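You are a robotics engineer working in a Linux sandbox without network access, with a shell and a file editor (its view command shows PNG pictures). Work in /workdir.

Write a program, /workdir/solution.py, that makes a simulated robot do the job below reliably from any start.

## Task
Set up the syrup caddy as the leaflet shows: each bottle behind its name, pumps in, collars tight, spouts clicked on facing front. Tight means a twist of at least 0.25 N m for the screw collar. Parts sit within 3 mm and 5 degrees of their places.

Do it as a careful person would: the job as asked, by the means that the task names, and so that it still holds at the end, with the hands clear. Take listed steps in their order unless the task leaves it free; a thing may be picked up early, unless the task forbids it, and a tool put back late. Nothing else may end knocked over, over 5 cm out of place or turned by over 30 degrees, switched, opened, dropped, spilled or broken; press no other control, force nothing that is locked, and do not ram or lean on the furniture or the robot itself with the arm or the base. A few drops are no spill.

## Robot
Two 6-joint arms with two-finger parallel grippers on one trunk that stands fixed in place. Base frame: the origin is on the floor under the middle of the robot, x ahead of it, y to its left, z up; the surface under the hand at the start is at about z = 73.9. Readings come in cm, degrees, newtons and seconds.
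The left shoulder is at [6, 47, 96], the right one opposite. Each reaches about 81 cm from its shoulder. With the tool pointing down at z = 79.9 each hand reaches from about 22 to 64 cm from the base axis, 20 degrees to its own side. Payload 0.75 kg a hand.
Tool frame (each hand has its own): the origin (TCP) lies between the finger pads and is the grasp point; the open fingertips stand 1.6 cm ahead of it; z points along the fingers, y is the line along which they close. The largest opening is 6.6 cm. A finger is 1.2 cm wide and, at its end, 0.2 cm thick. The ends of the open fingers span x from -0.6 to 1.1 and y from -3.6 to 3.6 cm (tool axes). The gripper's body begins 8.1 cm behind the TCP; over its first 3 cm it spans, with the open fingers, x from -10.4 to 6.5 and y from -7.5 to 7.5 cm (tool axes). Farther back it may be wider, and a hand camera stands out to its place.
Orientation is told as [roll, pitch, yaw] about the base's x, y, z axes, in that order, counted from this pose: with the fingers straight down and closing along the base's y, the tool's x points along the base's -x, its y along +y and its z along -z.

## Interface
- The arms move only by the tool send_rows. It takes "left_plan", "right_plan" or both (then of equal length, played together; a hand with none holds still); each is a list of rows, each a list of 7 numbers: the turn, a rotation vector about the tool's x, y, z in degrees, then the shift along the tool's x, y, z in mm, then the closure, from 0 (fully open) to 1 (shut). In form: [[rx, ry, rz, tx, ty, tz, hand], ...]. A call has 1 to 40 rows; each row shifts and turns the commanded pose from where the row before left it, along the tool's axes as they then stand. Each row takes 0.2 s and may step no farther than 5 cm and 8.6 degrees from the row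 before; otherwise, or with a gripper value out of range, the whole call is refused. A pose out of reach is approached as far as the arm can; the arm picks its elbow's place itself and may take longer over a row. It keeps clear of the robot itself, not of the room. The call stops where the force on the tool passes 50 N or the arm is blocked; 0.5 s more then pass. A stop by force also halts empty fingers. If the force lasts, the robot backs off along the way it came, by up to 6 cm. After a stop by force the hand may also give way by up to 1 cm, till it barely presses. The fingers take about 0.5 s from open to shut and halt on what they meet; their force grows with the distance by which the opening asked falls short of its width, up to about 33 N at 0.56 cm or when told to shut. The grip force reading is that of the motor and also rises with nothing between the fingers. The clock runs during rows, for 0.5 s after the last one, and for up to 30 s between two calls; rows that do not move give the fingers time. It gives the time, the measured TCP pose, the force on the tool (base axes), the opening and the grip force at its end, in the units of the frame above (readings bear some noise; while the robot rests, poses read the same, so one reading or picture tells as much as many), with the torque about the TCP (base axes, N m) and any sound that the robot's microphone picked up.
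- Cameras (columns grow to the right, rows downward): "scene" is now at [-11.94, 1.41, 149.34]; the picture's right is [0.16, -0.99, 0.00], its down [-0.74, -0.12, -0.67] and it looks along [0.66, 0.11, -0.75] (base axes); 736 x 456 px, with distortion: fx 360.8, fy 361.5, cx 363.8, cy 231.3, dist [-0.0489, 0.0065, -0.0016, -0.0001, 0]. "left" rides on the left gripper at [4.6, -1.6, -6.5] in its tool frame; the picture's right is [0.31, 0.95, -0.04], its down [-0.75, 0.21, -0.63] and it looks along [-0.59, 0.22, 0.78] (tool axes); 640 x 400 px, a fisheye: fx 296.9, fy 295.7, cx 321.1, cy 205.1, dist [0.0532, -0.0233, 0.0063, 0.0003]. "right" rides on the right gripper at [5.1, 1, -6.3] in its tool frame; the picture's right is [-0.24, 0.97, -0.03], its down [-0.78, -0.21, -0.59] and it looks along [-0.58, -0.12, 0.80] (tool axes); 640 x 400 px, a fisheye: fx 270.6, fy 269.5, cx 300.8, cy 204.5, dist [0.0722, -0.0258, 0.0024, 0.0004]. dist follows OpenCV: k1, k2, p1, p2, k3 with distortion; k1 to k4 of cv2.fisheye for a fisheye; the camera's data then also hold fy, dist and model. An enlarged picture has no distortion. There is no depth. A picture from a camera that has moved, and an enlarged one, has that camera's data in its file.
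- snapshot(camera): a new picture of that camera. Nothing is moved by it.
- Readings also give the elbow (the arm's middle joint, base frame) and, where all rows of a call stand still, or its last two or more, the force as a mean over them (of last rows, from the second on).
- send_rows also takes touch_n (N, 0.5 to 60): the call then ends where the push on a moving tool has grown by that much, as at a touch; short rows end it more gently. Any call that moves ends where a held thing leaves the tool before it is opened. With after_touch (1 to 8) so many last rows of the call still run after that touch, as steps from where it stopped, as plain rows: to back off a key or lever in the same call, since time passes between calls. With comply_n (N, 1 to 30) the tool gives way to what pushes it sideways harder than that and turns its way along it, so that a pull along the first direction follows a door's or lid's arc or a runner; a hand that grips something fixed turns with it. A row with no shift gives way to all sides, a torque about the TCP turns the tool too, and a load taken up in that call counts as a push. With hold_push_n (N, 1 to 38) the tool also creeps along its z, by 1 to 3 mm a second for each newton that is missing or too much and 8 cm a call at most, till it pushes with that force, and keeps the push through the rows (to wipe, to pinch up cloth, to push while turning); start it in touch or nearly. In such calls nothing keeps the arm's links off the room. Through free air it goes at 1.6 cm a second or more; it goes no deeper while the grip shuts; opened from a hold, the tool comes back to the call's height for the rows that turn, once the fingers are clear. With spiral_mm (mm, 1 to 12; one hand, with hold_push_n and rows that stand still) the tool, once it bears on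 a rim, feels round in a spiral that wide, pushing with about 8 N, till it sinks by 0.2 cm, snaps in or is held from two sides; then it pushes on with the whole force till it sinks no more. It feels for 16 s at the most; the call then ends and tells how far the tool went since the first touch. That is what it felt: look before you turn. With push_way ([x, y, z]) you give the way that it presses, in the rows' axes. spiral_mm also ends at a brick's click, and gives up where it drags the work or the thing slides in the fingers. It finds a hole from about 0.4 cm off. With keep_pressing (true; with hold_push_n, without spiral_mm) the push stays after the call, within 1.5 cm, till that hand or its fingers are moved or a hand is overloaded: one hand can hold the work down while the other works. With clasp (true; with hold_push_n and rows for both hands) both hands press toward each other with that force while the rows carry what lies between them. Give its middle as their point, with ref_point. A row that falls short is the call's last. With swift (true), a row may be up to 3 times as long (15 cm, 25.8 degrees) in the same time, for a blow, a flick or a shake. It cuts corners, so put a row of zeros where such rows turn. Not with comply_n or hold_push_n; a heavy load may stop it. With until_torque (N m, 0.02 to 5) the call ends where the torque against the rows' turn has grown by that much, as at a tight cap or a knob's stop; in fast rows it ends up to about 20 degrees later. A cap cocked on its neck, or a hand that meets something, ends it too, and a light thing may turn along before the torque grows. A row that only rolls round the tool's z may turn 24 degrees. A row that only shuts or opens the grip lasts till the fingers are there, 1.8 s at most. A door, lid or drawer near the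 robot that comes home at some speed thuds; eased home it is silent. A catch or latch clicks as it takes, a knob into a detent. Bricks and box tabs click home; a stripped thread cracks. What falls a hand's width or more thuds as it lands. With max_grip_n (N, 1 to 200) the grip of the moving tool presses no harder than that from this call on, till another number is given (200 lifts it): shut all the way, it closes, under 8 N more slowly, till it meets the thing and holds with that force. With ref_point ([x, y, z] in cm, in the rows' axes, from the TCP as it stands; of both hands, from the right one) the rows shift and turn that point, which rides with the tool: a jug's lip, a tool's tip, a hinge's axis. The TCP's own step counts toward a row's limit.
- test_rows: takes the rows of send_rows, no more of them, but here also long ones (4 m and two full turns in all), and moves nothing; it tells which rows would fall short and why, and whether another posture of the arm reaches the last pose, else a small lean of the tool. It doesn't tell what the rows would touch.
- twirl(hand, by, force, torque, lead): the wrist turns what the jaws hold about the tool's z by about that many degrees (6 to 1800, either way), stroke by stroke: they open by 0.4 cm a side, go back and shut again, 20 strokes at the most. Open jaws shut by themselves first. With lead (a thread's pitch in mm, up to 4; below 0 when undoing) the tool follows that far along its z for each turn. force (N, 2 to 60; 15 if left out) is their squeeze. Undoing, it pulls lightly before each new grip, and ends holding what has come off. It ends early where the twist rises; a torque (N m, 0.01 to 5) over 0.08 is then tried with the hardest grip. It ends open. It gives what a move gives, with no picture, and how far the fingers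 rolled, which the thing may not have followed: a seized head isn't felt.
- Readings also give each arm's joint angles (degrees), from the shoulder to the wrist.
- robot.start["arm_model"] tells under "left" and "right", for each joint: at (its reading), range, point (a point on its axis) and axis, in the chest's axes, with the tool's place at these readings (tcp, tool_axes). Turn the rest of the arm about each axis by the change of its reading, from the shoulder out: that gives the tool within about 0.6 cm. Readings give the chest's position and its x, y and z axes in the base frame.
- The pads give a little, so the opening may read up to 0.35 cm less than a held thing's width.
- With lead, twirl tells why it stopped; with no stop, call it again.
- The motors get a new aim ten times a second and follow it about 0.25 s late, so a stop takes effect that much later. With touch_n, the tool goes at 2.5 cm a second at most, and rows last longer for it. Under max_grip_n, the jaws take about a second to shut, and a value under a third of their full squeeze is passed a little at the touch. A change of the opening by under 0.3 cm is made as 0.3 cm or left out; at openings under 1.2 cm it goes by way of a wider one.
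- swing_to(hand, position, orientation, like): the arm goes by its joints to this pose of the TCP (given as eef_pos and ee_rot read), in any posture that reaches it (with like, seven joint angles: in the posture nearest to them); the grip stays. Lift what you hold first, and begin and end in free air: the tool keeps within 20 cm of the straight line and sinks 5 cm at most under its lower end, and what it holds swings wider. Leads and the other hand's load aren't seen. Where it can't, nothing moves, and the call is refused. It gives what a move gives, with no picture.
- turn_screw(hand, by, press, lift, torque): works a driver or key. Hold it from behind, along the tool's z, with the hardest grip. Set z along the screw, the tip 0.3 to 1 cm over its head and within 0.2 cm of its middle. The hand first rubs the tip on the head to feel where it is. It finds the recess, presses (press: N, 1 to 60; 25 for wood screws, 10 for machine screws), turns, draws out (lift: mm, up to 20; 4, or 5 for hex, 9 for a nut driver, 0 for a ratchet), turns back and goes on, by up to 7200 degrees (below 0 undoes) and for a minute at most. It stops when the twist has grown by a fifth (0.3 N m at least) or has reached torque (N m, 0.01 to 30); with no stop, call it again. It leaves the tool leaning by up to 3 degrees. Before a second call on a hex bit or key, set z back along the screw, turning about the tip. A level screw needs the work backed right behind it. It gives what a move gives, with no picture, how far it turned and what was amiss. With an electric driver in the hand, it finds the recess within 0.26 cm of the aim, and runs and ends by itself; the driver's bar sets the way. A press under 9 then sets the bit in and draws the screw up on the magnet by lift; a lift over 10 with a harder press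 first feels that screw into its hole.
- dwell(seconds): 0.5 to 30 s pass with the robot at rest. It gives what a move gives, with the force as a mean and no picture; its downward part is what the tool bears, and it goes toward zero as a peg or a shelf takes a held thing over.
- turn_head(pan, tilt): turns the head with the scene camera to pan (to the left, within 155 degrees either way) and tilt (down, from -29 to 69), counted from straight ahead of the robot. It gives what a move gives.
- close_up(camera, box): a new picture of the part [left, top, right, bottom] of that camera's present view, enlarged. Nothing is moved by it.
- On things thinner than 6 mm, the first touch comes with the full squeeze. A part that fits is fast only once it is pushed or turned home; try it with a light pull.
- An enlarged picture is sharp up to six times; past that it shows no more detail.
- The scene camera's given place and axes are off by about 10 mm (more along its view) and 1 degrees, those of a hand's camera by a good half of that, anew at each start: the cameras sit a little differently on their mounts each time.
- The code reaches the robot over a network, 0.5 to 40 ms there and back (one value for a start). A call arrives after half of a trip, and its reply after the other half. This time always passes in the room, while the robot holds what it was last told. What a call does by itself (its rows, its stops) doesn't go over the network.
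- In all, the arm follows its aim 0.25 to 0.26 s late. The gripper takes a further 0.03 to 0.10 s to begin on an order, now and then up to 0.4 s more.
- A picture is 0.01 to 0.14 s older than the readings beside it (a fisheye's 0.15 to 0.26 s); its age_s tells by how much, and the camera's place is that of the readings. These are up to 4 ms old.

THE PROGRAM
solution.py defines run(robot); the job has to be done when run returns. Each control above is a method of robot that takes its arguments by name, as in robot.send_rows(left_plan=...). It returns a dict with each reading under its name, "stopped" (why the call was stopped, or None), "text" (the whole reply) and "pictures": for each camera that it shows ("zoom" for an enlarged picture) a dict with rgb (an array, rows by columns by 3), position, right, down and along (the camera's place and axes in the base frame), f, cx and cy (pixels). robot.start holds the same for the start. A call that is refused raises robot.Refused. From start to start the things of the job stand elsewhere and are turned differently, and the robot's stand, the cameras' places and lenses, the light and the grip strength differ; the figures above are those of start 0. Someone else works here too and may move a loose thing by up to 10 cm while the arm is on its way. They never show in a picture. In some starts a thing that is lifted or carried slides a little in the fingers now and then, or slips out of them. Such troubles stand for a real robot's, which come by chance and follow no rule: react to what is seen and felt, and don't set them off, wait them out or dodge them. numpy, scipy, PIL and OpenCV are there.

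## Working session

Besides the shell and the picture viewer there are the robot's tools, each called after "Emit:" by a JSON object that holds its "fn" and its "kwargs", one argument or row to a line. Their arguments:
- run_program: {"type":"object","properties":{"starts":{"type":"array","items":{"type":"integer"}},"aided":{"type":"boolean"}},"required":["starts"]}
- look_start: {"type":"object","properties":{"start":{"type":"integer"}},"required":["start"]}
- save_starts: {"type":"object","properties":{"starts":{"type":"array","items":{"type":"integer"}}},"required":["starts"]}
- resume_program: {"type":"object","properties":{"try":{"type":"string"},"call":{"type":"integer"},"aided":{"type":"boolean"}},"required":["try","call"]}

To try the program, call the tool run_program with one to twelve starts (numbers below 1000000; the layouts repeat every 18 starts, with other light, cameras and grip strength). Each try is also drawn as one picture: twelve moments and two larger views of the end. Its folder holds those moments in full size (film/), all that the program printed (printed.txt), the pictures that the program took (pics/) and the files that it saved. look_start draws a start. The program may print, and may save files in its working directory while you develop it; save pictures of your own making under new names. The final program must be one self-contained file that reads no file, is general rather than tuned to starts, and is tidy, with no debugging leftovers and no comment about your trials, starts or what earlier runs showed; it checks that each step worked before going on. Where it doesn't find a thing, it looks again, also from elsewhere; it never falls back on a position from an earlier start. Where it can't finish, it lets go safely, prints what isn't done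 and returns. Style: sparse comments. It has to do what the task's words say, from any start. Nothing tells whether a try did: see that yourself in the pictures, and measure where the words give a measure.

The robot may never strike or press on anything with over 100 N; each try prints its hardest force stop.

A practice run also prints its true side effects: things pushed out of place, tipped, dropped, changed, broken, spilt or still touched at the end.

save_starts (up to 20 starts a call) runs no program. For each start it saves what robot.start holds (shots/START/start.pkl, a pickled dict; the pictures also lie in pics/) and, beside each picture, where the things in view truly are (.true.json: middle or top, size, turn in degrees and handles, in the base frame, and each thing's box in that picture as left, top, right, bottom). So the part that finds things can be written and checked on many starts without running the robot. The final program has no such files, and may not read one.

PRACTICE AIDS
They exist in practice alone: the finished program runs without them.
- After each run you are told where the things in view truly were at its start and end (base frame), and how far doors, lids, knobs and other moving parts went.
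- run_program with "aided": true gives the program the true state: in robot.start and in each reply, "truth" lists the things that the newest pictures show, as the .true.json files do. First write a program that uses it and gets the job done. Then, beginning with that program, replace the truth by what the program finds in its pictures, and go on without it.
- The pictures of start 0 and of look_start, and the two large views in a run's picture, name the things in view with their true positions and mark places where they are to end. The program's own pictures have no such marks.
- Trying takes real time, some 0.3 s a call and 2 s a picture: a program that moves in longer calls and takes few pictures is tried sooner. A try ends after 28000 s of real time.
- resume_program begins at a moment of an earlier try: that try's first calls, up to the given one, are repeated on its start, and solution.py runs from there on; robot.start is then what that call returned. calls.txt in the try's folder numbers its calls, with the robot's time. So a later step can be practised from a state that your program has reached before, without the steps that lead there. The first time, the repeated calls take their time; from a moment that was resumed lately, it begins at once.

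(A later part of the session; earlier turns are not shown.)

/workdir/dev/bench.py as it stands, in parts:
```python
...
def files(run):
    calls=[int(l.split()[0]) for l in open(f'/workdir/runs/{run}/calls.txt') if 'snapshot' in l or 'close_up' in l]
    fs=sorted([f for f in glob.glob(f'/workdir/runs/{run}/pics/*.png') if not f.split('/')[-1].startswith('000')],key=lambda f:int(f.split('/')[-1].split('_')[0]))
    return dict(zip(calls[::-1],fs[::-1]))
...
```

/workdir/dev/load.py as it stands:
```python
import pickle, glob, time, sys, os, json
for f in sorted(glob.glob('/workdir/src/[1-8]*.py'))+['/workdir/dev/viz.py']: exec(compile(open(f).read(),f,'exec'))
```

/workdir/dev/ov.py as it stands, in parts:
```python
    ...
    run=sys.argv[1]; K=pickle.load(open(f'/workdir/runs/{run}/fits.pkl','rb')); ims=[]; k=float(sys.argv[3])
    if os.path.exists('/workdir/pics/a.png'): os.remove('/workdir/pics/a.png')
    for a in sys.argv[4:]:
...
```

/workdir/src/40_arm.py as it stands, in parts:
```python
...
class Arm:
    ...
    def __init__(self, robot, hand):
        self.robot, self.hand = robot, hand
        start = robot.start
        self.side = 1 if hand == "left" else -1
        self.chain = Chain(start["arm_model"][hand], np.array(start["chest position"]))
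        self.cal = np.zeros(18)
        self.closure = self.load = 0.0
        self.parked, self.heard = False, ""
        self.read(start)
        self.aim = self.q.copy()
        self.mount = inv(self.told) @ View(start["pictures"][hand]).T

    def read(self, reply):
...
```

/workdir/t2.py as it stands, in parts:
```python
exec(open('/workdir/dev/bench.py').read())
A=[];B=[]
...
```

Emit:
{"fn": "run_program", "kwargs": {
  "starts": [300,301,302,303,304,305,306,307,308,309,310,311]
}}

```text
start 300: the program ran to its end; ended at 1482 s after 924 calls; force stops 0; side effects: none; picture: runs/042_start300/film.png
truly, at the start (base frame, cm): syrup caddy middle [53.5, -2.8, 77.1], turned -88.0 degrees; palm sugar syrup bottle middle [52.5, 25.5, 81.0], turned 105.0 degrees; syrup pump middle [65.2, -23.4, 82.4], turned -116.0 degrees; melon syrup bottle middle [49.5, 30.9, 81.0], turned 15.0 degrees; syrup pump middle [64.3, -29.0, 82.4], turned 19.0 degrees; rose syrup bottle middle [52.3, 16.9, 81.0], turned -146.0 degrees; syrup pump middle [63.5, -34.6, 82.4], turned -85.0 degrees; screw collar middle [60.0, -21.6, 76.3], turned 113.0 degrees; pump spout middle [53.1, -18.6, 76.7], turned 155.0 degrees; screw collar middle [58.5, -26.9, 76.3], turned -41.0 degrees; pump spout middle [52.2, -26.2, 76.7], turned 73.0 degrees; screw collar middle [57.5, -34.6, 76.3], turned 123.0 degrees; pump spout middle [52.5, -31.5, 76.7], turned 90.0 degrees; bottle board middle [51.6, 25.2, 75.3], turned -75.0 degrees; pump stand middle [58.2, -28.0, 80.1], turned -99.0 degrees
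truly, at the end (base frame, cm): syrup caddy middle [30.9, -7.9, 77.1], turned -91.0 degrees; palm sugar syrup bottle middle [31.0, -0.5, 81.2], turned 88.0 degrees; syrup pump middle [30.6, -15.5, 83.7], turned -82.0 degrees; melon syrup bottle middle [30.9, -8.0, 81.2], turned -2.0 degrees; syrup pump middle [30.9, -8.0, 83.7], turned 47.0 degrees; rose syrup bottle middle [30.7, -15.4, 81.2], turned 179.0 degrees; syrup pump middle [31.0, -0.5, 83.7], turned -51.0 degrees; screw collar middle [30.7, -15.4, 86.4], turned 102.0 degrees; pump spout middle [29.2, -15.4, 90.2], turned -90.0 degrees; screw collar middle [30.9, -8.0, 86.4], turned -79.0 degrees; pump spout middle [29.6, -0.5, 90.2], turned -90.0 degrees; screw collar middle [31.0, -0.5, 86.4], turned 129.0 degrees; pump spout middle [29.5, -8.0, 90.2], turned -89.0 degrees; napkin middle [45.9, 51.2, 76.7], its own corners [[46.2, 49.4, 74.8], [51.0, 42.4, 75.8], [48.8, 40.6, 74.8], [34.5, 58.6, 74.8]], 31% lying open
The caddy is set up.

start 301: the program ran to its end; ended at 1435 s after 920 calls; force stops 0; side effects: none; picture: runs/042_start301/film.png
truly, at the start (base frame, cm): syrup caddy middle [52.1, -4.2, 77.3], turned -97.0 degrees; rose syrup bottle middle [54.6, 16.7, 81.3], turned 101.0 degrees; syrup pump middle [64.4, -25.0, 82.8], turned 65.0 degrees; palm sugar syrup bottle middle [50.8, 24.1, 81.3], turned -117.0 degrees; syrup pump middle [63.9, -30.9, 82.8], turned -143.0 degrees; melon syrup bottle middle [50.4, 32.2, 81.3], turned -114.0 degrees; syrup pump middle [63.4, -36.9, 82.8], turned 49.0 degrees; screw collar middle [59.5, -24.5, 76.4], turned 21.0 degrees; pump spout middle [51.2, -25.3, 76.9], turned 94.0 degrees; screw collar middle [57.9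, -29.3, 76.4], turned 130.0 degrees; pump spout middle [51.4, -29.9, 76.9], turned 124.0 degrees; screw collar middle [57.8, -35.5, 76.4], turned 119.0 degrees; pump spout middle [48.3, -36.2, 76.9], turned -133.0 degrees; pump stand middle [57.4, -30.4, 80.4], turned -95.0 degrees; bottle board middle [52.6, 24.0, 75.4], turned -80.0 degrees
truly, at the end (base frame, cm): syrup caddy middle [29.6, -7.4, 77.3], turned -91.0 degrees; rose syrup bottle middle [29.7, 0.3, 81.6], turned 88.0 degrees; palm sugar syrup bottle middle [29.6, -7.4, 81.6], turned 178.0 degrees; syrup pump middle [29.6, -7.4, 84.2], turned -114.0 degrees; melon syrup bottle middle [29.5, -15.1, 81.6], turned 178.0 degrees; syrup pump middle [29.7, 0.3, 84.2], turned 108.0 degrees; screw collar middle [29.5, -15.1, 87.0], turned 92.0 degrees; pump spout middle [28.2, -7.4, 91.0], turned -90.0 degrees; screw collar middle [29.6, -7.4, 87.0], turned 156.0 degrees; pump spout middle [27.9, -15.1, 91.0], turned -91.0 degrees; screw collar middle [29.7, 0.3, 87.0], turned -159.0 degrees; pump spout middle [28.2, 0.3, 91.0], turned -91.0 degrees; napkin middle [47.8, 50.7, 76.7], its own corners [[48.1, 48.9, 74.8], [52.6, 41.8, 75.9], [50.3, 40.0, 74.8], [36.6, 58.5, 74.9]], 31% lying open
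The caddy is set up.

start 302: the program ran to its end; ended at 1518 s after 973 calls; force stops 0; side effects: none; picture: runs/042_start302/film.png
truly, at the start (base frame, cm): syrup caddy middle [52.0, -11.3, 76.9], turned -86.0 degrees; palm sugar syrup bottle middle [50.2, 25.4, 80.9], turned 78.0 degrees; syrup pump middle [61.3, -34.8, 82.4], turned 63.0 degrees; melon syrup bottle middle [51.0, 17.8, 80.9], turned -46.0 degrees; syrup pump middle [59.6, -40.5, 82.4], turned 80.0 degrees; rose syrup bottle middle [51.3, 9.1, 80.9], turned 177.0 degrees; syrup pump middle [57.9, -46.2, 82.4], turned -126.0 degrees; screw collar middle [56.7, -32.8, 76.0], turned -32.0 degrees; pump spout middle [49.6, -32.7, 76.5], turned 75.0 degrees; screw collar middle [52.7, -40.8, 76.0], turned 129.0 degrees; pump spout middle [47.0, -37.5, 76.5], turned -159.0 degrees; screw collar middle [52.4, -45.9, 76.0], turned 120.0 degrees; pump spout middle [44.4, -44.0, 76.5], turned 71.0 degrees; pump stand middle [53.3, -38.6, 79.9], turned -107.0 degrees; bottle board middle [50.1, 16.6, 75.0], turned -88.0 degrees
truly, at the end (base frame, cm): syrup caddy middle [30.8, -7.7, 76.9], turned -89.0 degrees; palm sugar syrup bottle middle [30.8, -15.5, 81.1], turned 90.0 degrees; syrup pump middle [30.8, -15.4, 83.8], turned 102.0 degrees; melon syrup bottle middle [30.8, -7.6, 81.1], turned -90.0 degrees; syrup pump middle [30.8, -7.6, 83.8], turned 139.0 degrees; rose syrup bottle middle [30.7, 0.0, 81.1], turned -180.0 degrees; syrup pump middle [30.7, 0.0, 83.8], turned -66.0 degrees; screw collar middle [30.8, -15.5, 86.5], turned -3.0 degrees; pump spout middle [29.4, -15.5, 90.6], turned -88.0 degrees; screw collar middle [30.8, -7.6, 86.5], turned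 136.0 degrees; pump spout middle [29.3, -7.6, 90.6], turned -90.0 degrees; screw collar middle [30.7, 0.0, 86.5], turned 163.0 degrees; pump spout middle [29.2, 0.0, 90.6], turned -89.0 degrees; napkin middle [47.3, 42.4, 76.3], its own corners [[47.5, 40.6, 74.4], [51.9, 33.4, 75.5], [49.6, 31.7, 74.4], [36.2, 50.4, 74.5]], 31% lying open; pump stand middle [53.4, -38.6, 79.9], turned -107.0 degrees
The caddy is set up.

start 303: the program ran to its end; ended at 1372 s after 879 calls; force stops 0; side effects: none; picture: runs/042_start303/film.png
truly, at the start (base frame, cm): syrup caddy middle [56.7, -4.7, 77.3], turned -93.0 degrees; rose syrup bottle middle [53.8, 24.3, 81.6], turned -105.0 degrees; syrup pump middle [64.7, -24.6, 83.2], turned 168.0 degrees; melon syrup bottle middle [58.3, 31.0, 81.6], turned 171.0 degrees; syrup pump middle [64.8, -30.9, 83.2], turned 30.0 degrees; palm sugar syrup bottle middle [54.4, 16.5, 81.6], turned 173.0 degrees; syrup pump middle [64.9, -37.2, 83.2], turned 143.0 degrees; screw collar middle [58.4, -23.2, 76.4], turned -65.0 degrees; pump spout middle [51.8, -23.1, 76.9], turned 96.0 degrees; screw collar middle [56.2, -31.8, 76.4], turned 4.0 degrees; pump spout middle [49.7, -31.2, 76.9], turned -170.0 degrees; screw collar middle [58.9, -39.2, 76.4], turned -104.0 degrees; pump spout middle [50.9, -39.3, 76.9], turned 106.0 degrees; bottle board middle [55.6, 23.9, 75.3], turned -104.0 degrees; pump stand middle [57.9, -31.0, 80.6], turned -89.0 degrees
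truly, at the end (base frame, cm): syrup caddy middle [30.8, -8.4, 77.3], turned -91.0 degrees; rose syrup bottle middle [31.0, -0.2, 81.9], turned 177.0 degrees; syrup pump middle [31.0, -0.2, 84.6], turned -134.0 degrees; melon syrup bottle middle [30.9, -8.4, 81.9], turned 87.0 degrees; syrup pump middle [30.8, -8.4, 84.6], turned 86.0 degrees; palm sugar syrup bottle middle [30.6, -16.6, 81.9], turned 87.0 degrees; syrup pump middle [30.6, -16.6, 84.6], turned -177.0 degrees; screw collar middle [30.9, -8.4, 87.6], turned 28.0 degrees; pump spout middle [29.0, -16.6, 91.8], turned -91.0 degrees; screw collar middle [31.0, -0.2, 87.6], turned 88.0 degrees; pump spout middle [29.2, -8.3, 91.8], turned -92.0 degrees; screw collar middle [30.6, -16.6, 87.6], turned 9.0 degrees; pump spout middle [29.4, -0.1, 91.8], turned -92.0 degrees; napkin middle [51.3, 49.3, 76.7], its own corners [[51.6, 47.5, 74.8], [55.9, 40.3, 75.8], [53.6, 38.6, 74.8], [40.3, 57.3, 74.8]], 31% lying open
The caddy is set up.

start 304: the program ran to its end; ended at 1459 s after 937 calls; force stops 0; side effects: none; picture: runs/042_start304/film.png
truly, at the start (base frame, cm): syrup caddy middle [59.7, -6.2, 76.8], turned -80.0 degrees; palm sugar syrup bottle middle [51.4, 16.4, 80.9], turned 68.0 degrees; syrup pump middle [65.7, -27.6, 82.4], turned -99.0 degrees; melon syrup bottle middle [55.5, 29.5, 80.9], turned 110.0 degrees; syrup pump middle [64.9, -33.5, 82.4], turned -32.0 degrees; rose syrup bottle middle [52.6, 22.4, 80.9], turned 159.0 degrees; syrup pump middle [64.0, -39.5, 82.4], turned -166.0 degrees; screw collar middle [60.7, -26.4, 76.0], turned -118.0 degrees; pump spout middle [53.2, -25.7, 76.4], turned -102.0 degrees; screw collar middle [59.7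, -32.1, 76.0], turned -4.0 degrees; pump spout middle [51.8, -30.6, 76.4], turned 7.0 degrees; screw collar middle [56.3, -38.5, 76.0], turned -158.0 degrees; pump spout middle [51.5, -38.6, 76.4], turned -153.0 degrees; pump stand middle [58.3, -32.6, 79.9], turned -98.0 degrees; bottle board middle [52.6, 22.4, 74.9], turned -112.0 degrees
truly, at the end (base frame, cm): syrup caddy middle [31.7, -7.9, 76.8], turned -92.0 degrees; palm sugar syrup bottle middle [31.9, 0.0, 81.1], turned -3.0 degrees; syrup pump middle [31.5, -15.7, 83.8], turned -58.0 degrees; melon syrup bottle middle [31.8, -7.9, 81.1], turned 87.0 degrees; syrup pump middle [31.7, -7.8, 83.8], turned 5.0 degrees; rose syrup bottle middle [31.4, -15.8, 81.1], turned 88.0 degrees; syrup pump middle [31.9, 0.0, 83.8], turned -112.0 degrees; screw collar middle [31.4, -15.8, 86.6], turned -119.0 degrees; pump spout middle [30.0, -15.7, 90.7], turned -92.0 degrees; screw collar middle [31.8, -7.9, 86.6], turned -5.0 degrees; pump spout middle [30.4, 0.0, 90.7], turned -91.0 degrees; screw collar middle [31.9, 0.0, 86.6], turned 158.0 degrees; pump spout middle [30.2, -7.8, 90.7], turned -91.0 degrees; napkin middle [48.6, 47.4, 76.2], its own corners [[48.9, 45.6, 74.4], [53.6, 38.6, 75.4], [51.4, 36.8, 74.4], [37.2, 54.9, 74.4]], 31% lying open
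The caddy is set up.

start 305: the program ran to its end; ended at 1363 s after 875 calls; force stops 0; side effects: none; picture: runs/042_start305/film.png
truly, at the start (base frame, cm): syrup caddy middle [55.7, -6.6, 76.2], turned -70.0 degrees; rose syrup bottle middle [53.9, 26.5, 80.2], turned -119.0 degrees; syrup pump middle [63.8, -26.0, 81.6], turned -13.0 degrees; palm sugar syrup bottle middle [51.2, 19.9, 80.2], turned 91.0 degrees; syrup pump middle [63.6, -31.8, 81.6], turned 144.0 degrees; melon syrup bottle middle [52.6, 13.7, 80.2], turned 6.0 degrees; syrup pump middle [63.3, -37.7, 81.6], turned 28.0 degrees; screw collar middle [58.8, -25.5, 75.4], turned -27.0 degrees; pump spout middle [51.6, -25.5, 75.8], turned 118.0 degrees; screw collar middle [56.4, -31.4, 75.4], turned 41.0 degrees; pump spout middle [52.2, -31.8, 75.8], turned 158.0 degrees; screw collar middle [56.6, -36.3, 75.4], turned -128.0 degrees; pump spout middle [50.8, -38.3, 75.8], turned 72.0 degrees; pump stand middle [57.1, -31.6, 79.2], turned -92.0 degrees; bottle board middle [53.5, 20.0, 74.4], turned -84.0 degrees
truly, at the end (base frame, cm): syrup caddy middle [30.9, -7.5, 76.2], turned -89.0 degrees; rose syrup bottle middle [30.7, 0.1, 80.4], turned 180.0 degrees; syrup pump middle [30.9, -15.1, 82.9], turned 9.0 degrees; palm sugar syrup bottle middle [30.9, -7.4, 80.4], turned 90.0 degrees; syrup pump middle [30.8, -7.4, 82.9], turned 180.0 degrees; melon syrup bottle middle [31.0, -15.0, 80.4], turned -1.0 degrees; syrup pump middle [30.7, 0.1, 82.9], turned 80.0 degrees; screw collar middle [31.0, -15.0, 85.7], turned 75.0 degrees; pump spout middle [29.4, -7.4, 89.6], turned -90.0 degrees; screw collar middle [30.7, 0.1, 85.7], turned -129.0 degrees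; pump spout middle [29.5, -15.1, 89.6], turned -90.0 degrees; screw collar middle [30.9, -7.4, 85.7], turned -1.0 degrees; pump spout middle [29.3, 0.0, 89.6], turned -88.0 degrees; napkin middle [50.4, 50.0, 75.7], its own corners [[50.6, 48.2, 73.8], [54.9, 41.0, 74.8], [52.6, 39.3, 73.8], [39.5, 58.2, 73.8]], 31% lying open
The caddy is set up.

start 306: the program ran to its end; ended at 1450 s after 937 calls; force stops 0; side effects: none; picture: runs/042_start306/film.png
truly, at the start (base frame, cm): syrup caddy middle [51.6, -4.4, 76.5], turned -90.0 degrees; melon syrup bottle middle [49.7, 23.1, 80.9], turned -85.0 degrees; syrup pump middle [60.3, -24.0, 82.4], turned 9.0 degrees; rose syrup bottle middle [52.0, 15.7, 80.9], turned 84.0 degrees; syrup pump middle [61.4, -30.4, 82.4], turned -93.0 degrees; palm sugar syrup bottle middle [49.8, 31.8, 80.9], turned 54.0 degrees; syrup pump middle [62.4, -36.7, 82.4], turned -59.0 degrees; screw collar middle [55.1, -26.0, 75.6], turned -57.0 degrees; pump spout middle [47.2, -27.7, 76.1], turned -94.0 degrees; screw collar middle [55.2, -32.9, 75.6], turned 162.0 degrees; pump spout middle [47.6, -31.8, 76.1], turned 105.0 degrees; screw collar middle [56.9, -38.8, 75.6], turned 49.0 degrees; pump spout middle [47.1, -39.8, 76.1], turned 30.0 degrees; pump stand middle [54.4, -31.5, 79.8], turned -80.0 degrees; bottle board middle [51.5, 23.9, 74.5], turned -78.0 degrees
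truly, at the end (base frame, cm): syrup caddy middle [31.1, -7.7, 76.5], turned -90.0 degrees; melon syrup bottle middle [31.2, 0.6, 81.1], turned -92.0 degrees; syrup pump middle [31.3, 0.7, 83.9], turned 50.0 degrees; rose syrup bottle middle [31.1, -7.8, 81.1], turned 90.0 degrees; syrup pump middle [31.0, -7.8, 83.9], turned -57.0 degrees; palm sugar syrup bottle middle [31.1, -16.1, 81.1], turned -1.0 degrees; syrup pump middle [31.0, -16.1, 83.9], turned -32.0 degrees; screw collar middle [31.2, 0.6, 86.9], turned -42.0 degrees; pump spout middle [29.4, -16.1, 91.3], turned -91.0 degrees; screw collar middle [31.1, -7.8, 86.9], turned -171.0 degrees; pump spout middle [29.7, 0.7, 91.3], turned -91.0 degrees; screw collar middle [31.1, -16.1, 86.9], turned 51.0 degrees; pump spout middle [29.4, -7.8, 91.3], turned -90.0 degrees; napkin middle [47.8, 49.6, 75.8], its own corners [[48.1, 47.8, 73.9], [52.5, 40.6, 74.9], [50.2, 38.9, 73.9], [36.7, 57.6, 73.9]], 31% lying open
The caddy is set up.

start 307: the program ran to its end; ended at 1576 s after 1003 calls; force stops 0; side effects: none; picture: runs/042_start307/film.png
truly, at the start (base frame, cm): syrup caddy middle [54.5, -9.9, 76.3], turned -71.0 degrees; rose syrup bottle middle [56.9, 11.7, 80.5], turned 0.0 degrees; syrup pump middle [64.2, -32.3, 82.0], turned -114.0 degrees; melon syrup bottle middle [58.3, 26.5, 80.5], turned -180.0 degrees; syrup pump middle [63.0, -38.4, 82.0], turned -97.0 degrees; palm sugar syrup bottle middle [55.1, 19.7, 80.5], turned 93.0 degrees; syrup pump middle [61.8, -44.5, 82.0], turned 50.0 degrees; screw collar middle [59.2, -31.1, 75.4], turned -67.0 degrees; pump spout middle [50.9, -30.5, 75.9], turned 68.0 degrees; screw collar middle [59.0, -35.9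, 75.4], turned -9.0 degrees; pump spout middle [48.2, -36.2, 75.9], turned 153.0 degrees; screw collar middle [55.4, -42.0, 75.4], turned 169.0 degrees; pump spout middle [49.0, -41.9, 75.9], turned 88.0 degrees; pump stand middle [56.3, -37.1, 79.5], turned -101.0 degrees; bottle board middle [56.4, 19.5, 74.3], turned -98.0 degrees
truly, at the end (base frame, cm): syrup caddy middle [30.3, -7.5, 76.3], turned -89.0 degrees; rose syrup bottle middle [30.3, 0.5, 80.7], turned 1.0 degrees; syrup pump middle [30.4, -15.7, 83.5], turned -75.0 degrees; melon syrup bottle middle [30.2, -7.6, 80.7], turned 90.0 degrees; syrup pump middle [30.3, -7.6, 83.5], turned -41.0 degrees; palm sugar syrup bottle middle [30.4, -15.6, 80.7], turned 89.0 degrees; syrup pump middle [30.3, 0.5, 83.5], turned 112.0 degrees; screw collar middle [30.2, -7.6, 86.4], turned -74.0 degrees; pump spout middle [28.9, -15.7, 90.6], turned -88.0 degrees; screw collar middle [30.4, -15.6, 86.4], turned -23.0 degrees; pump spout middle [28.7, 0.5, 90.6], turned -89.0 degrees; screw collar middle [30.3, 0.5, 86.4], turned 166.0 degrees; pump spout middle [28.7, -7.6, 90.6], turned -90.0 degrees; napkin middle [50.2, 45.1, 75.6], its own corners [[50.4, 43.2, 73.7], [54.6, 35.9, 74.8], [52.2, 34.3, 73.7], [39.4, 53.4, 73.7]], 31% lying open
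The caddy is set up.

start 308: the program ran to its end; ended at 1432 s after 934 calls; force stops 0; side effects: none; picture: runs/042_start308/film.png
truly, at the start (base frame, cm): syrup caddy middle [48.8, -7.4, 75.7], turned -106.0 degrees; palm sugar syrup bottle middle [51.9, 12.8, 80.0], turned 100.0 degrees; syrup pump middle [57.4, -28.0, 81.5], turned 144.0 degrees; melon syrup bottle middle [58.5, 27.3, 80.0], turned -56.0 degrees; syrup pump middle [58.7, -34.2, 81.5], turned -100.0 degrees; rose syrup bottle middle [54.1, 20.0, 80.0], turned 170.0 degrees; syrup pump middle [60.1, -40.4, 81.5], turned -2.0 degrees; screw collar middle [48.8, -30.1, 74.8], turned 121.0 degrees; pump spout middle [42.9, -31.0, 75.2], turned 161.0 degrees; screw collar middle [52.5, -36.9, 74.8], turned -170.0 degrees; pump spout middle [44.9, -37.0, 75.2], turned 147.0 degrees; screw collar middle [54.4, -42.4, 74.8], turned -61.0 degrees; pump spout middle [44.7, -44.9, 75.2], turned -129.0 degrees; pump stand middle [51.9, -35.7, 79.0], turned -78.0 degrees; bottle board middle [54.9, 19.7, 73.6], turned -108.0 degrees
truly, at the end (base frame, cm): syrup caddy middle [31.3, -8.1, 75.7], turned -95.0 degrees; palm sugar syrup bottle middle [32.0, 0.1, 80.2], turned 84.0 degrees; syrup pump middle [32.0, 0.2, 83.0], turned -157.0 degrees; melon syrup bottle middle [31.3, -8.1, 80.2], turned -97.0 degrees; syrup pump middle [31.3, -8.1, 83.0], turned -67.0 degrees; rose syrup bottle middle [30.6, -16.4, 80.2], turned 84.0 degrees; syrup pump middle [30.6, -16.4, 83.0], turned 48.0 degrees; screw collar middle [32.0, 0.1, 86.0], turned -171.0 degrees; pump spout middle [30.4, 0.3, 90.3], turned -96.0 degrees; screw collar middle [31.3, -8.1, 86.0], turned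 -96.0 degrees; pump spout middle [29.7, -8.0, 90.3], turned -95.0 degrees; screw collar middle [30.6, -16.4, 86.0], turned -13.0 degrees; pump spout middle [29.0, -16.3, 90.3], turned -95.0 degrees; napkin middle [48.5, 45.5, 75.0], its own corners [[48.7, 43.7, 73.1], [52.8, 36.3, 74.1], [50.4, 34.7, 73.1], [37.9, 54.0, 73.1]], 31% lying open; pump stand middle [52.0, -35.6, 79.0], turned -77.0 degrees
The caddy is set up.

start 309: the program ran to its end; ended at 1500 s after 976 calls; force stops 0; side effects: none; picture: runs/042_start309/film.png
truly, at the start (base frame, cm): syrup caddy middle [52.2, -5.3, 76.4], turned -97.0 degrees; palm sugar syrup bottle middle [54.4, 28.3, 80.8], turned -169.0 degrees; syrup pump middle [61.2, -26.9, 82.4], turned 134.0 degrees; rose syrup bottle middle [54.9, 21.3, 80.8], turned 94.0 degrees; syrup pump middle [61.8, -33.3, 82.4], turned -71.0 degrees; melon syrup bottle middle [56.8, 14.0, 80.8], turned 179.0 degrees; syrup pump middle [62.4, -39.8, 82.4], turned -22.0 degrees; screw collar middle [53.4, -27.0, 75.5], turned -63.0 degrees; pump spout middle [47.3, -26.8, 76.0], turned 149.0 degrees; screw collar middle [56.4, -32.8, 75.5], turned -151.0 degrees; pump spout middle [47.8, -33.0, 76.0], turned 78.0 degrees; screw collar middle [54.1, -39.7, 75.5], turned -7.0 degrees; pump spout middle [49.3, -38.8, 76.0], turned 157.0 degrees; pump stand middle [54.7, -34.0, 79.7], turned -85.0 degrees; napkin middle [50.6, 48.0, 75.7], its own corners [[50.8, 46.1, 73.8], [54.8, 38.8, 74.8], [52.5, 37.2, 73.8], [40.0, 56.5, 73.8]], 31% lying open
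truly, at the end (base frame, cm): syrup caddy middle [30.9, -8.0, 76.4], turned -90.0 degrees; palm sugar syrup bottle middle [30.9, 0.4, 81.0], turned 178.0 degrees; syrup pump middle [30.9, 0.3, 83.9], turned -172.0 degrees; rose syrup bottle middle [30.9, -8.0, 81.0], turned 88.0 degrees; syrup pump middle [30.9, -8.0, 83.9], turned -35.0 degrees; melon syrup bottle middle [30.8, -16.5, 81.0], turned 180.0 degrees; syrup pump middle [30.7, -16.4, 83.9], turned 42.0 degrees; screw collar middle [30.9, 0.4, 86.9], turned 44.0 degrees; pump spout middle [29.2, -7.9, 91.2], turned -93.0 degrees; screw collar middle [30.8, -16.5, 86.9], turned -103.0 degrees; pump spout middle [29.3, 0.3, 91.2], turned -88.0 degrees; screw collar middle [30.9, -8.0, 86.9], turned 84.0 degrees; pump spout middle [29.1, -16.3, 91.2], turned -93.0 degrees; napkin middle [50.6, 48.0, 75.7], its own corners [[50.8, 46.1, 73.8], [54.8, 38.8, 74.8], [52.5, 37.2, 73.8], [40.0, 56.5, 73.8]], 31% lying open
add_part: the collar is not where it was seen
The caddy is set up.

start 310: the program ran to its end; ended at 1465 s after 944 calls; force stops 0; side effects: none; picture: runs/042_start310/film.png
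truly, at the start (base frame, cm): syrup caddy middle [49.5, -3.0, 75.6], turned -100.0 degrees; palm sugar syrup bottle middle [52.3, 23.8, 79.8], turned 30.0 degrees; syrup pump middle [55.8, -24.3, 81.4], turned 95.0 degrees; melon syrup bottle middle [50.4, 31.1, 79.8], turned 92.0 degrees; syrup pump middle [57.8, -30.2, 81.4], turned -4.0 degrees; rose syrup bottle middle [55.1, 16.7, 79.8], turned 22.0 degrees; syrup pump middle [59.7, -36.1, 81.4], turned -102.0 degrees; screw collar middle [50.7, -25.1, 74.8], turned 158.0 degrees; pump spout middle [43.9, -27.7, 75.2], turned 116.0 degrees; screw collar middle [53.2, -31.5, 74.8], turned -129.0 degrees; pump spout middle [45.9, -33.3, 75.2], turned 154.0 degrees; screw collar middle [54.6, -39.9, 74.8], turned 21.0 degrees; pump spout middle [47.3, -40.2, 75.2], turned 70.0 degrees; bottle board middle [52.9, 23.9, 73.6], turned -80.0 degrees; pump stand middle [51.3, -32.4, 78.9], turned -72.0 degrees
truly, at the end (base frame, cm): syrup caddy middle [30.9, -7.9, 75.6], turned -90.0 degrees; palm sugar syrup bottle middle [30.9, 0.2, 80.1], turned -1.0 degrees; syrup pump middle [30.9, 0.2, 82.8], turned 132.0 degrees; melon syrup bottle middle [30.8, -8.0, 80.1], turned 89.0 degrees; syrup pump middle [30.8, -7.9, 82.8], turned 29.0 degrees; rose syrup bottle middle [30.8, -16.1, 80.1], turned -1.0 degrees; syrup pump middle [30.8, -16.1, 82.8], turned -61.0 degrees; screw collar middle [30.9, 0.2, 85.7], turned -61.0 degrees; pump spout middle [29.3, 0.2, 90.0], turned -91.0 degrees; screw collar middle [30.8, -8.0, 85.7], turned -8.0 degrees; pump spout middle [29.3, -7.9, 90.0], turned -91.0 degrees; screw collar middle [30.8, -16.1, 85.7], turned 128.0 degrees; pump spout middle [29.2, -16.2, 90.0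], turned -89.0 degrees; napkin middle [49.0, 49.6, 75.0], its own corners [[49.2, 47.8, 73.1], [53.1, 40.4, 74.1], [50.7, 38.8, 73.1], [38.5, 58.2, 73.1]], 31% lying open; pump stand middle [51.4, -32.4, 78.9], turned -71.0 degrees
The caddy is set up.

start 311: the program ran to its end; ended at 1764 s after 1144 calls; force stops 0; side effects: none; picture: runs/042_start311/film.png
truly, at the start (base frame, cm): syrup caddy middle [54.0, -10.2, 76.3], turned -72.0 degrees; palm sugar syrup bottle middle [50.0, 17.7, 80.2], turned -151.0 degrees; syrup pump middle [60.4, -33.0, 81.5], turned 53.0 degrees; rose syrup bottle middle [53.4, 25.8, 80.2], turned -110.0 degrees; syrup pump middle [59.9, -38.7, 81.5], turned -96.0 degrees; melon syrup bottle middle [47.8, 11.0, 80.2], turned 67.0 degrees; syrup pump middle [59.4, -44.4, 81.5], turned -28.0 degrees; screw collar middle [56.3, -32.4, 75.5], turned 21.0 degrees; pump spout middle [48.9, -32.5, 75.9], turned 83.0 degrees; screw collar middle [52.2, -38.9, 75.5], turned -78.0 degrees; pump spout middle [46.6, -37.5, 75.9], turned -169.0 degrees; screw collar middle [53.3, -45.8, 75.5], turned 147.0 degrees; pump spout middle [48.3, -42.9, 75.9], turned 121.0 degrees; pump stand middle [53.7, -38.2, 79.2], turned -95.0 degrees; bottle board middle [51.0, 18.0, 74.5], turned -103.0 degrees
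truly, at the end (base frame, cm): syrup caddy middle [30.2, -7.9, 76.3], turned -90.0 degrees; palm sugar syrup bottle middle [30.1, -0.6, 80.3], turned 179.0 degrees; syrup pump middle [30.2, -15.3, 82.9], turned 95.0 degrees; rose syrup bottle middle [30.2, -7.9, 80.3], turned 177.0 degrees; syrup pump middle [30.2, -7.9, 82.9], turned -45.0 degrees; melon syrup bottle middle [30.1, -15.3, 80.3], turned 88.0 degrees; syrup pump middle [30.2, -0.6, 82.9], turned 35.0 degrees; screw collar middle [30.1, -15.3, 85.5], turned -104.0 degrees; pump spout middle [28.7, -15.4, 89.4], turned -89.0 degrees; screw collar middle [30.1, -0.6, 85.5], turned 131.0 degrees; pump spout middle [28.8, -0.6, 89.4], turned -90.0 degrees; screw collar middle [30.2, -7.9, 85.5], turned 19.0 degrees; pump spout middle [28.8, -7.9, 89.4], turned -90.0 degrees; napkin middle [45.9, 43.3, 75.8], its own corners [[46.2, 41.5, 73.9], [50.6, 34.3, 75.0], [48.3, 32.6, 73.9], [34.8, 51.2, 74.0]], 31% lying open; pump stand middle [53.7, -38.1, 79.2], turned -95.0 degrees
The caddy is set up.
```

```bash
cd /workdir && cat > plates.py <<'E'
import sys,glob,json,cv2,numpy as np
ims=[]
for d in sorted(glob.glob(f'/workdir/runs/{sys.argv[1]}_start*')):
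    fs=sorted(glob.glob(d+'/pics/*_zoom.json'),key=lambda f:int(f.split('/')[-1].split('_')[0]))
    for f in fs[::-1]:
        p=json.load(open(f))
        if p['position'][2]<130: continue
        R=np.array([p['right'],p['down'],p['along']]); im=cv2.imread(f[:-4]+'png')
        def uv(q):
            v=R@(np.array(q)-p['position']); return (p['f']*v[:2]/v[2]+[p['cx'],p['cy']]).astype(int)
        a,b=uv([33,8,93]),uv([24,-24,73.5])
        if a.min()>=0 and b[0]<im.shape[1] and b[1]<im.shape[0] and b[0]-a[0]>350:
            c=cv2.resize(im[a[1]:b[1],a[0]:b[0]],(480,300),interpolation=cv2.INTER_AREA); cv2.putText(c,d.split('start')[-1],(4,20),0,0.7,(0,255,255),2); ims.append(c); break
while len(ims)%3: ims.append(ims[0]*0)
cv2.imwrite('/workdir/pics/a.png',np.vstack([np.hstack(ims[i:i+3]) for i in range(0,len(ims),3)]))
E
python plates.py 042
```

```text
(no output)
```

View /workdir/pics/a.png

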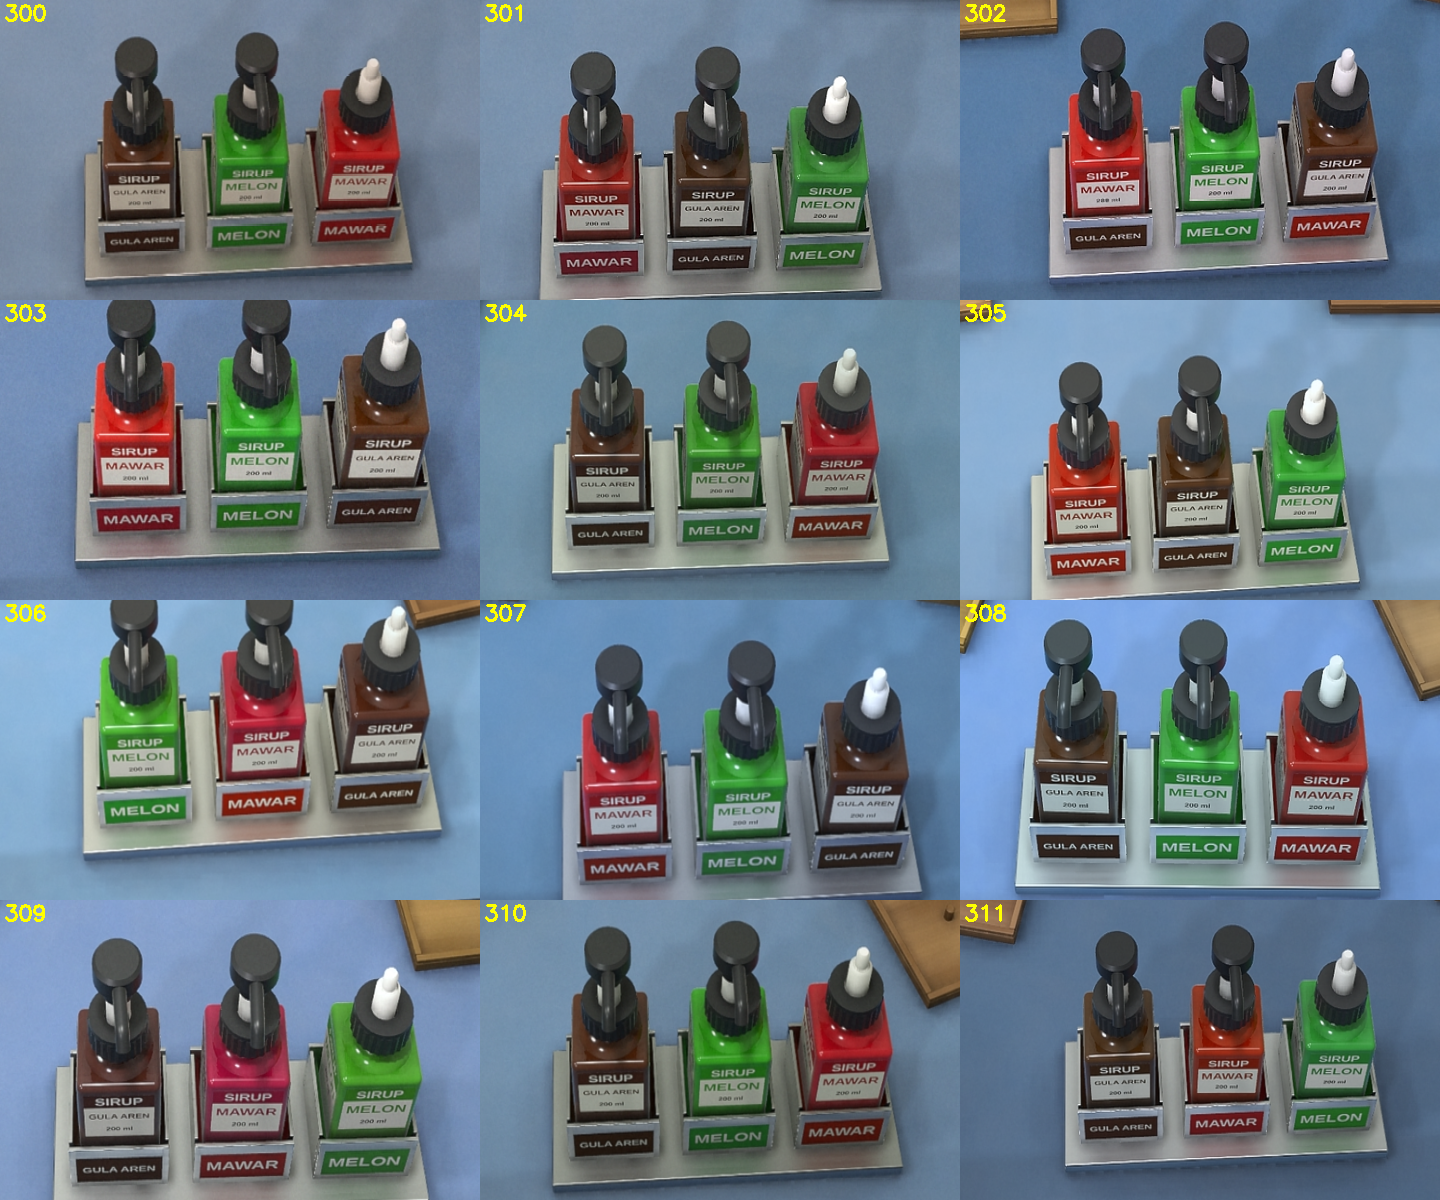

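View /workdir/runs/042_start311/film.png

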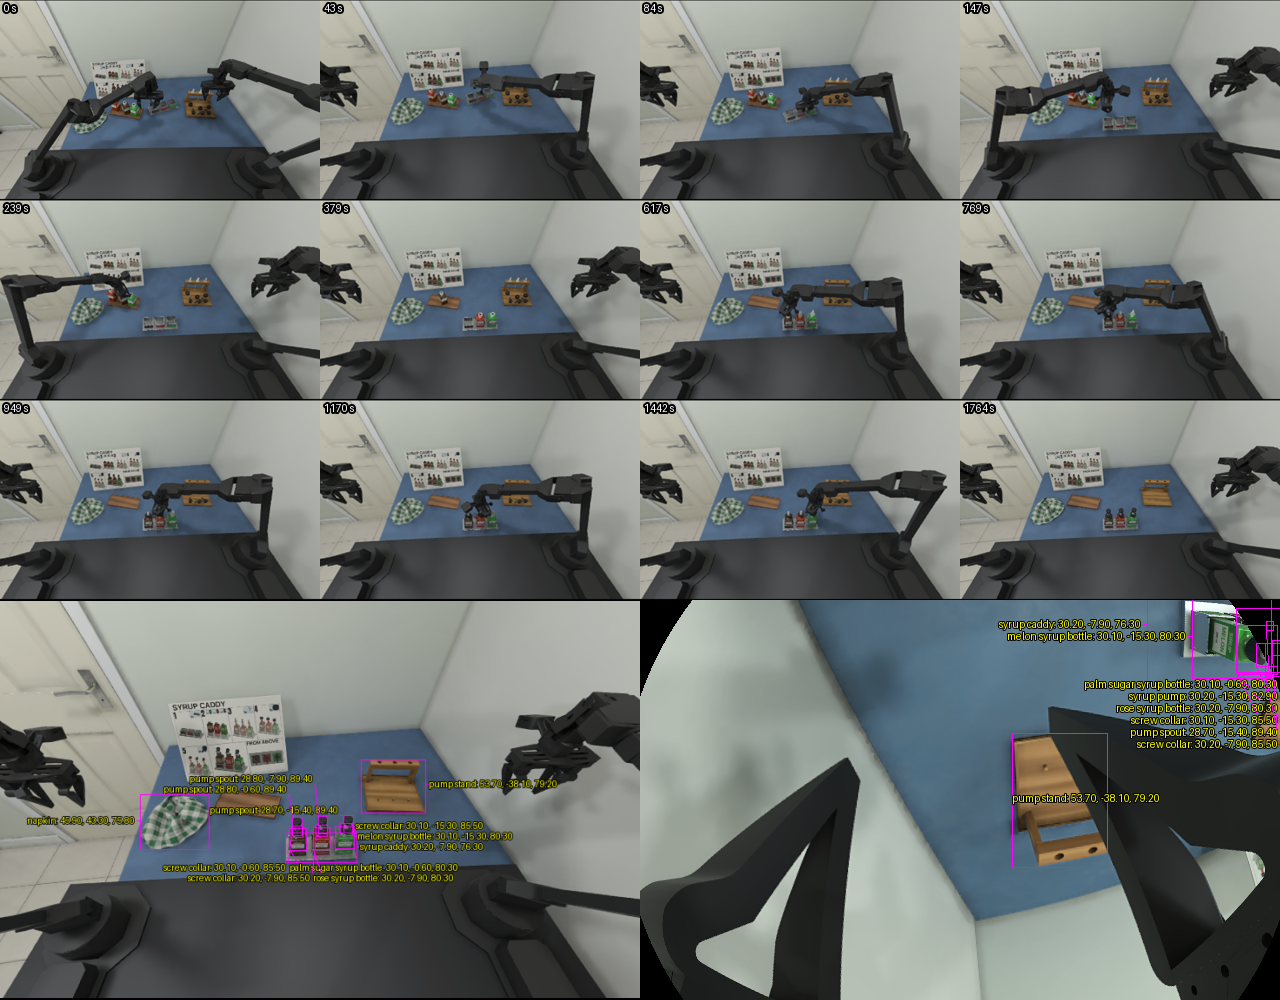

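```bash
cd /workdir && sed -n '/def syrup_colour/,$p' src/60_world.py; sed -n 125,152p runs/042_start302/calls.txt | tr '\n' ';'; python plates.py 030 && cp pics/a.png pics/b.png; python plates.py 035; python - <<'E'
import cv2,numpy as np
a,b=cv2.imread('/workdir/pics/a.png'),cv2.imread('/workdir/pics/b.png')
h=max(len(a),len(b)); pad=lambda x:np.vstack([x,np.zeros((h-len(x),x.shape[1],3),np.uint8)])
cv2.imwrite('/workdir/pics/b.png',cv2.resize(np.hstack([pad(b),pad(a)]),None,fx=0.5,fy=0.5,interpolation=cv2.INTER_AREA))
E
```

```text
    def syrup_colour(self, bottle):
        shot = self.eyes.scene(bottle.at, 16)
        T = bottle.T @ scaled(self.eyes.size)
        eye = apply(inv(T), shot.T[:3, 3])
        R = max(map(about_z, BOTTLE.turns), key=lambda R: eye @ R[:, 0])
        patch = np.vstack([lattice([2.5, -1.8, 1.5], [2.5, 1.8, 4.2], 0.5), lattice([2.5, -1.8, 7.8], [2.5, 1.8, 8.8], 0.3)])
        return np.median(shot.colour(apply(T, patch @ R.T)), 0)

    def name_colours(self):
        shot, T = self.eyes.scene(self.caddy.at, 19), self.caddy.T @ scaled(self.eyes.size)
        plate = lattice([-3.15, -2.4, 1.9], [-3.15, 2.4, 3.9], 0.15)
        return [np.median(shot.colour(apply(T, plate + [0, k * POCKET_PITCH, 0])), 0) for k in (-1, 0, 1)]
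125 203.8 s close_up;126 204.5 s close_up;127 204.6 s close_up;128 204.7 s close_up;129 204.9 s close_up;130 205.4 s close_up;131 206.4 s close_up;132 207.3 s close_up;133 208.3 s close_up;134 209.3 s close_up;135 210.2 s close_up;136 211.2 s close_up;137 212.1 s close_up;138 212.1 s close_up;139 212.1 s close_up;140 212.1 s close_up;141 212.2 s close_up;142 212.3 s close_up;143 212.5 s close_up;144 212.5 s close_up;145 212.5 s close_up;146 212.5 s close_up;147 212.6 s test_rows;148 212.6 s test_rows;149 216.8 s send_rows;150 217.5 s swing_to;151 219.4 s send_rows;152 219.4 s close_up;
```

View /workdir/pics/b.png

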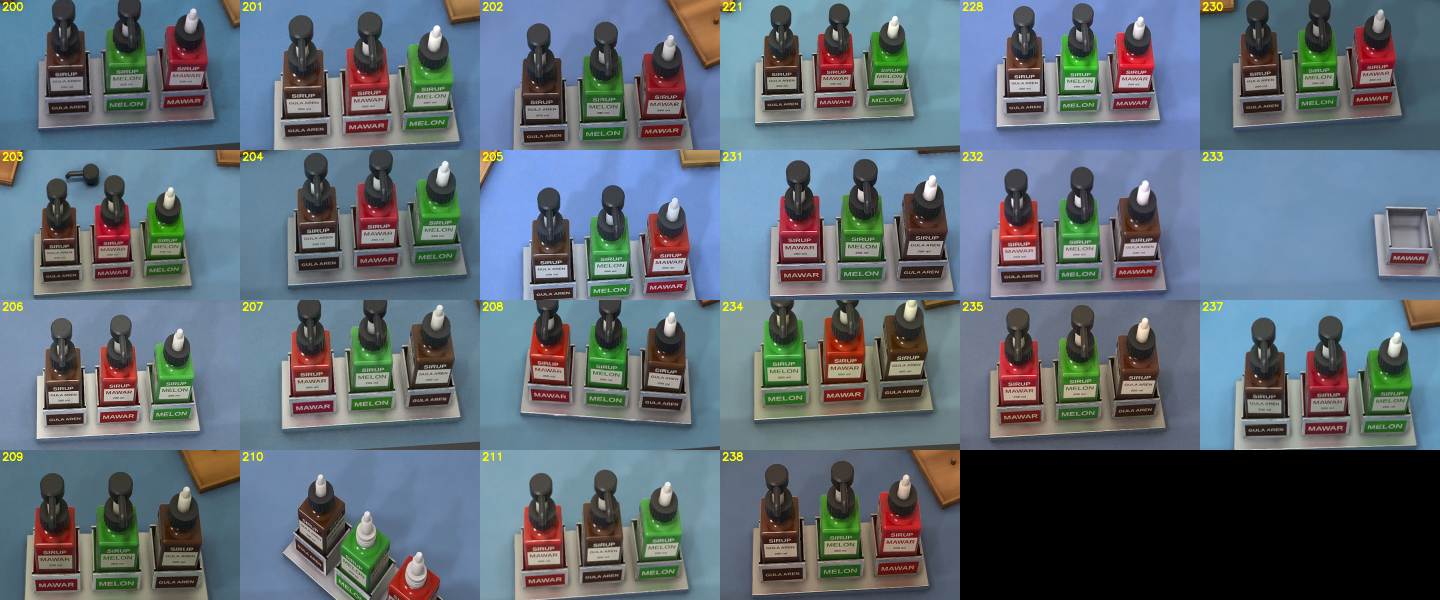

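```bash
cd /workdir && python - <<'E'
exec(open('/workdir/dev/bench.py').read())
F=files('042_start302')
ims=[]
for n in (137,138,139,140,143,146):
    im=cv2.imread(F[n]); im=cv2.resize(im,(600,372)); cv2.putText(im,str(n),(4,20),0,0.7,(0,255,255),2); ims.append(im)
cv2.imwrite('pics/a.png',np.vstack([np.hstack(ims[:2]),np.hstack(ims[2:4]),np.hstack(ims[4:])]))
E
grep -h "syrup_colour\|name_colours" runs/035_start230/log.txt | head -12
```

```text
137 syrup_colour [137.54 19.65 27.58] 0.0s
138 syrup_colour [43.2 90.6 10.56] 0.0s
139 syrup_colour [56.52 27.96 20.35] 0.0s
140 name_colours [99.8 18.75 16.53] [31.31 94.02 27.98] [45.55 26.13 18.37] 0.0s
143 syrup_colour [137.55 19.49 27.72] 0.0s
144 syrup_colour [43.24 90.66 10.44] 0.0s
145 syrup_colour [56.34 28.18 20.57] 0.0s
146 syrup_colour [43.11 90.55 10.46] 0.0s
192 syrup_colour [137.54 19.23 28.21] 0.0s
193 syrup_colour [56.17 28.17 20.64] 0.0s
194 syrup_colour [137.57 19.55 28.13] 0.0s
231 syrup_colour [56.27 28.15 20.72] 0.0s
```

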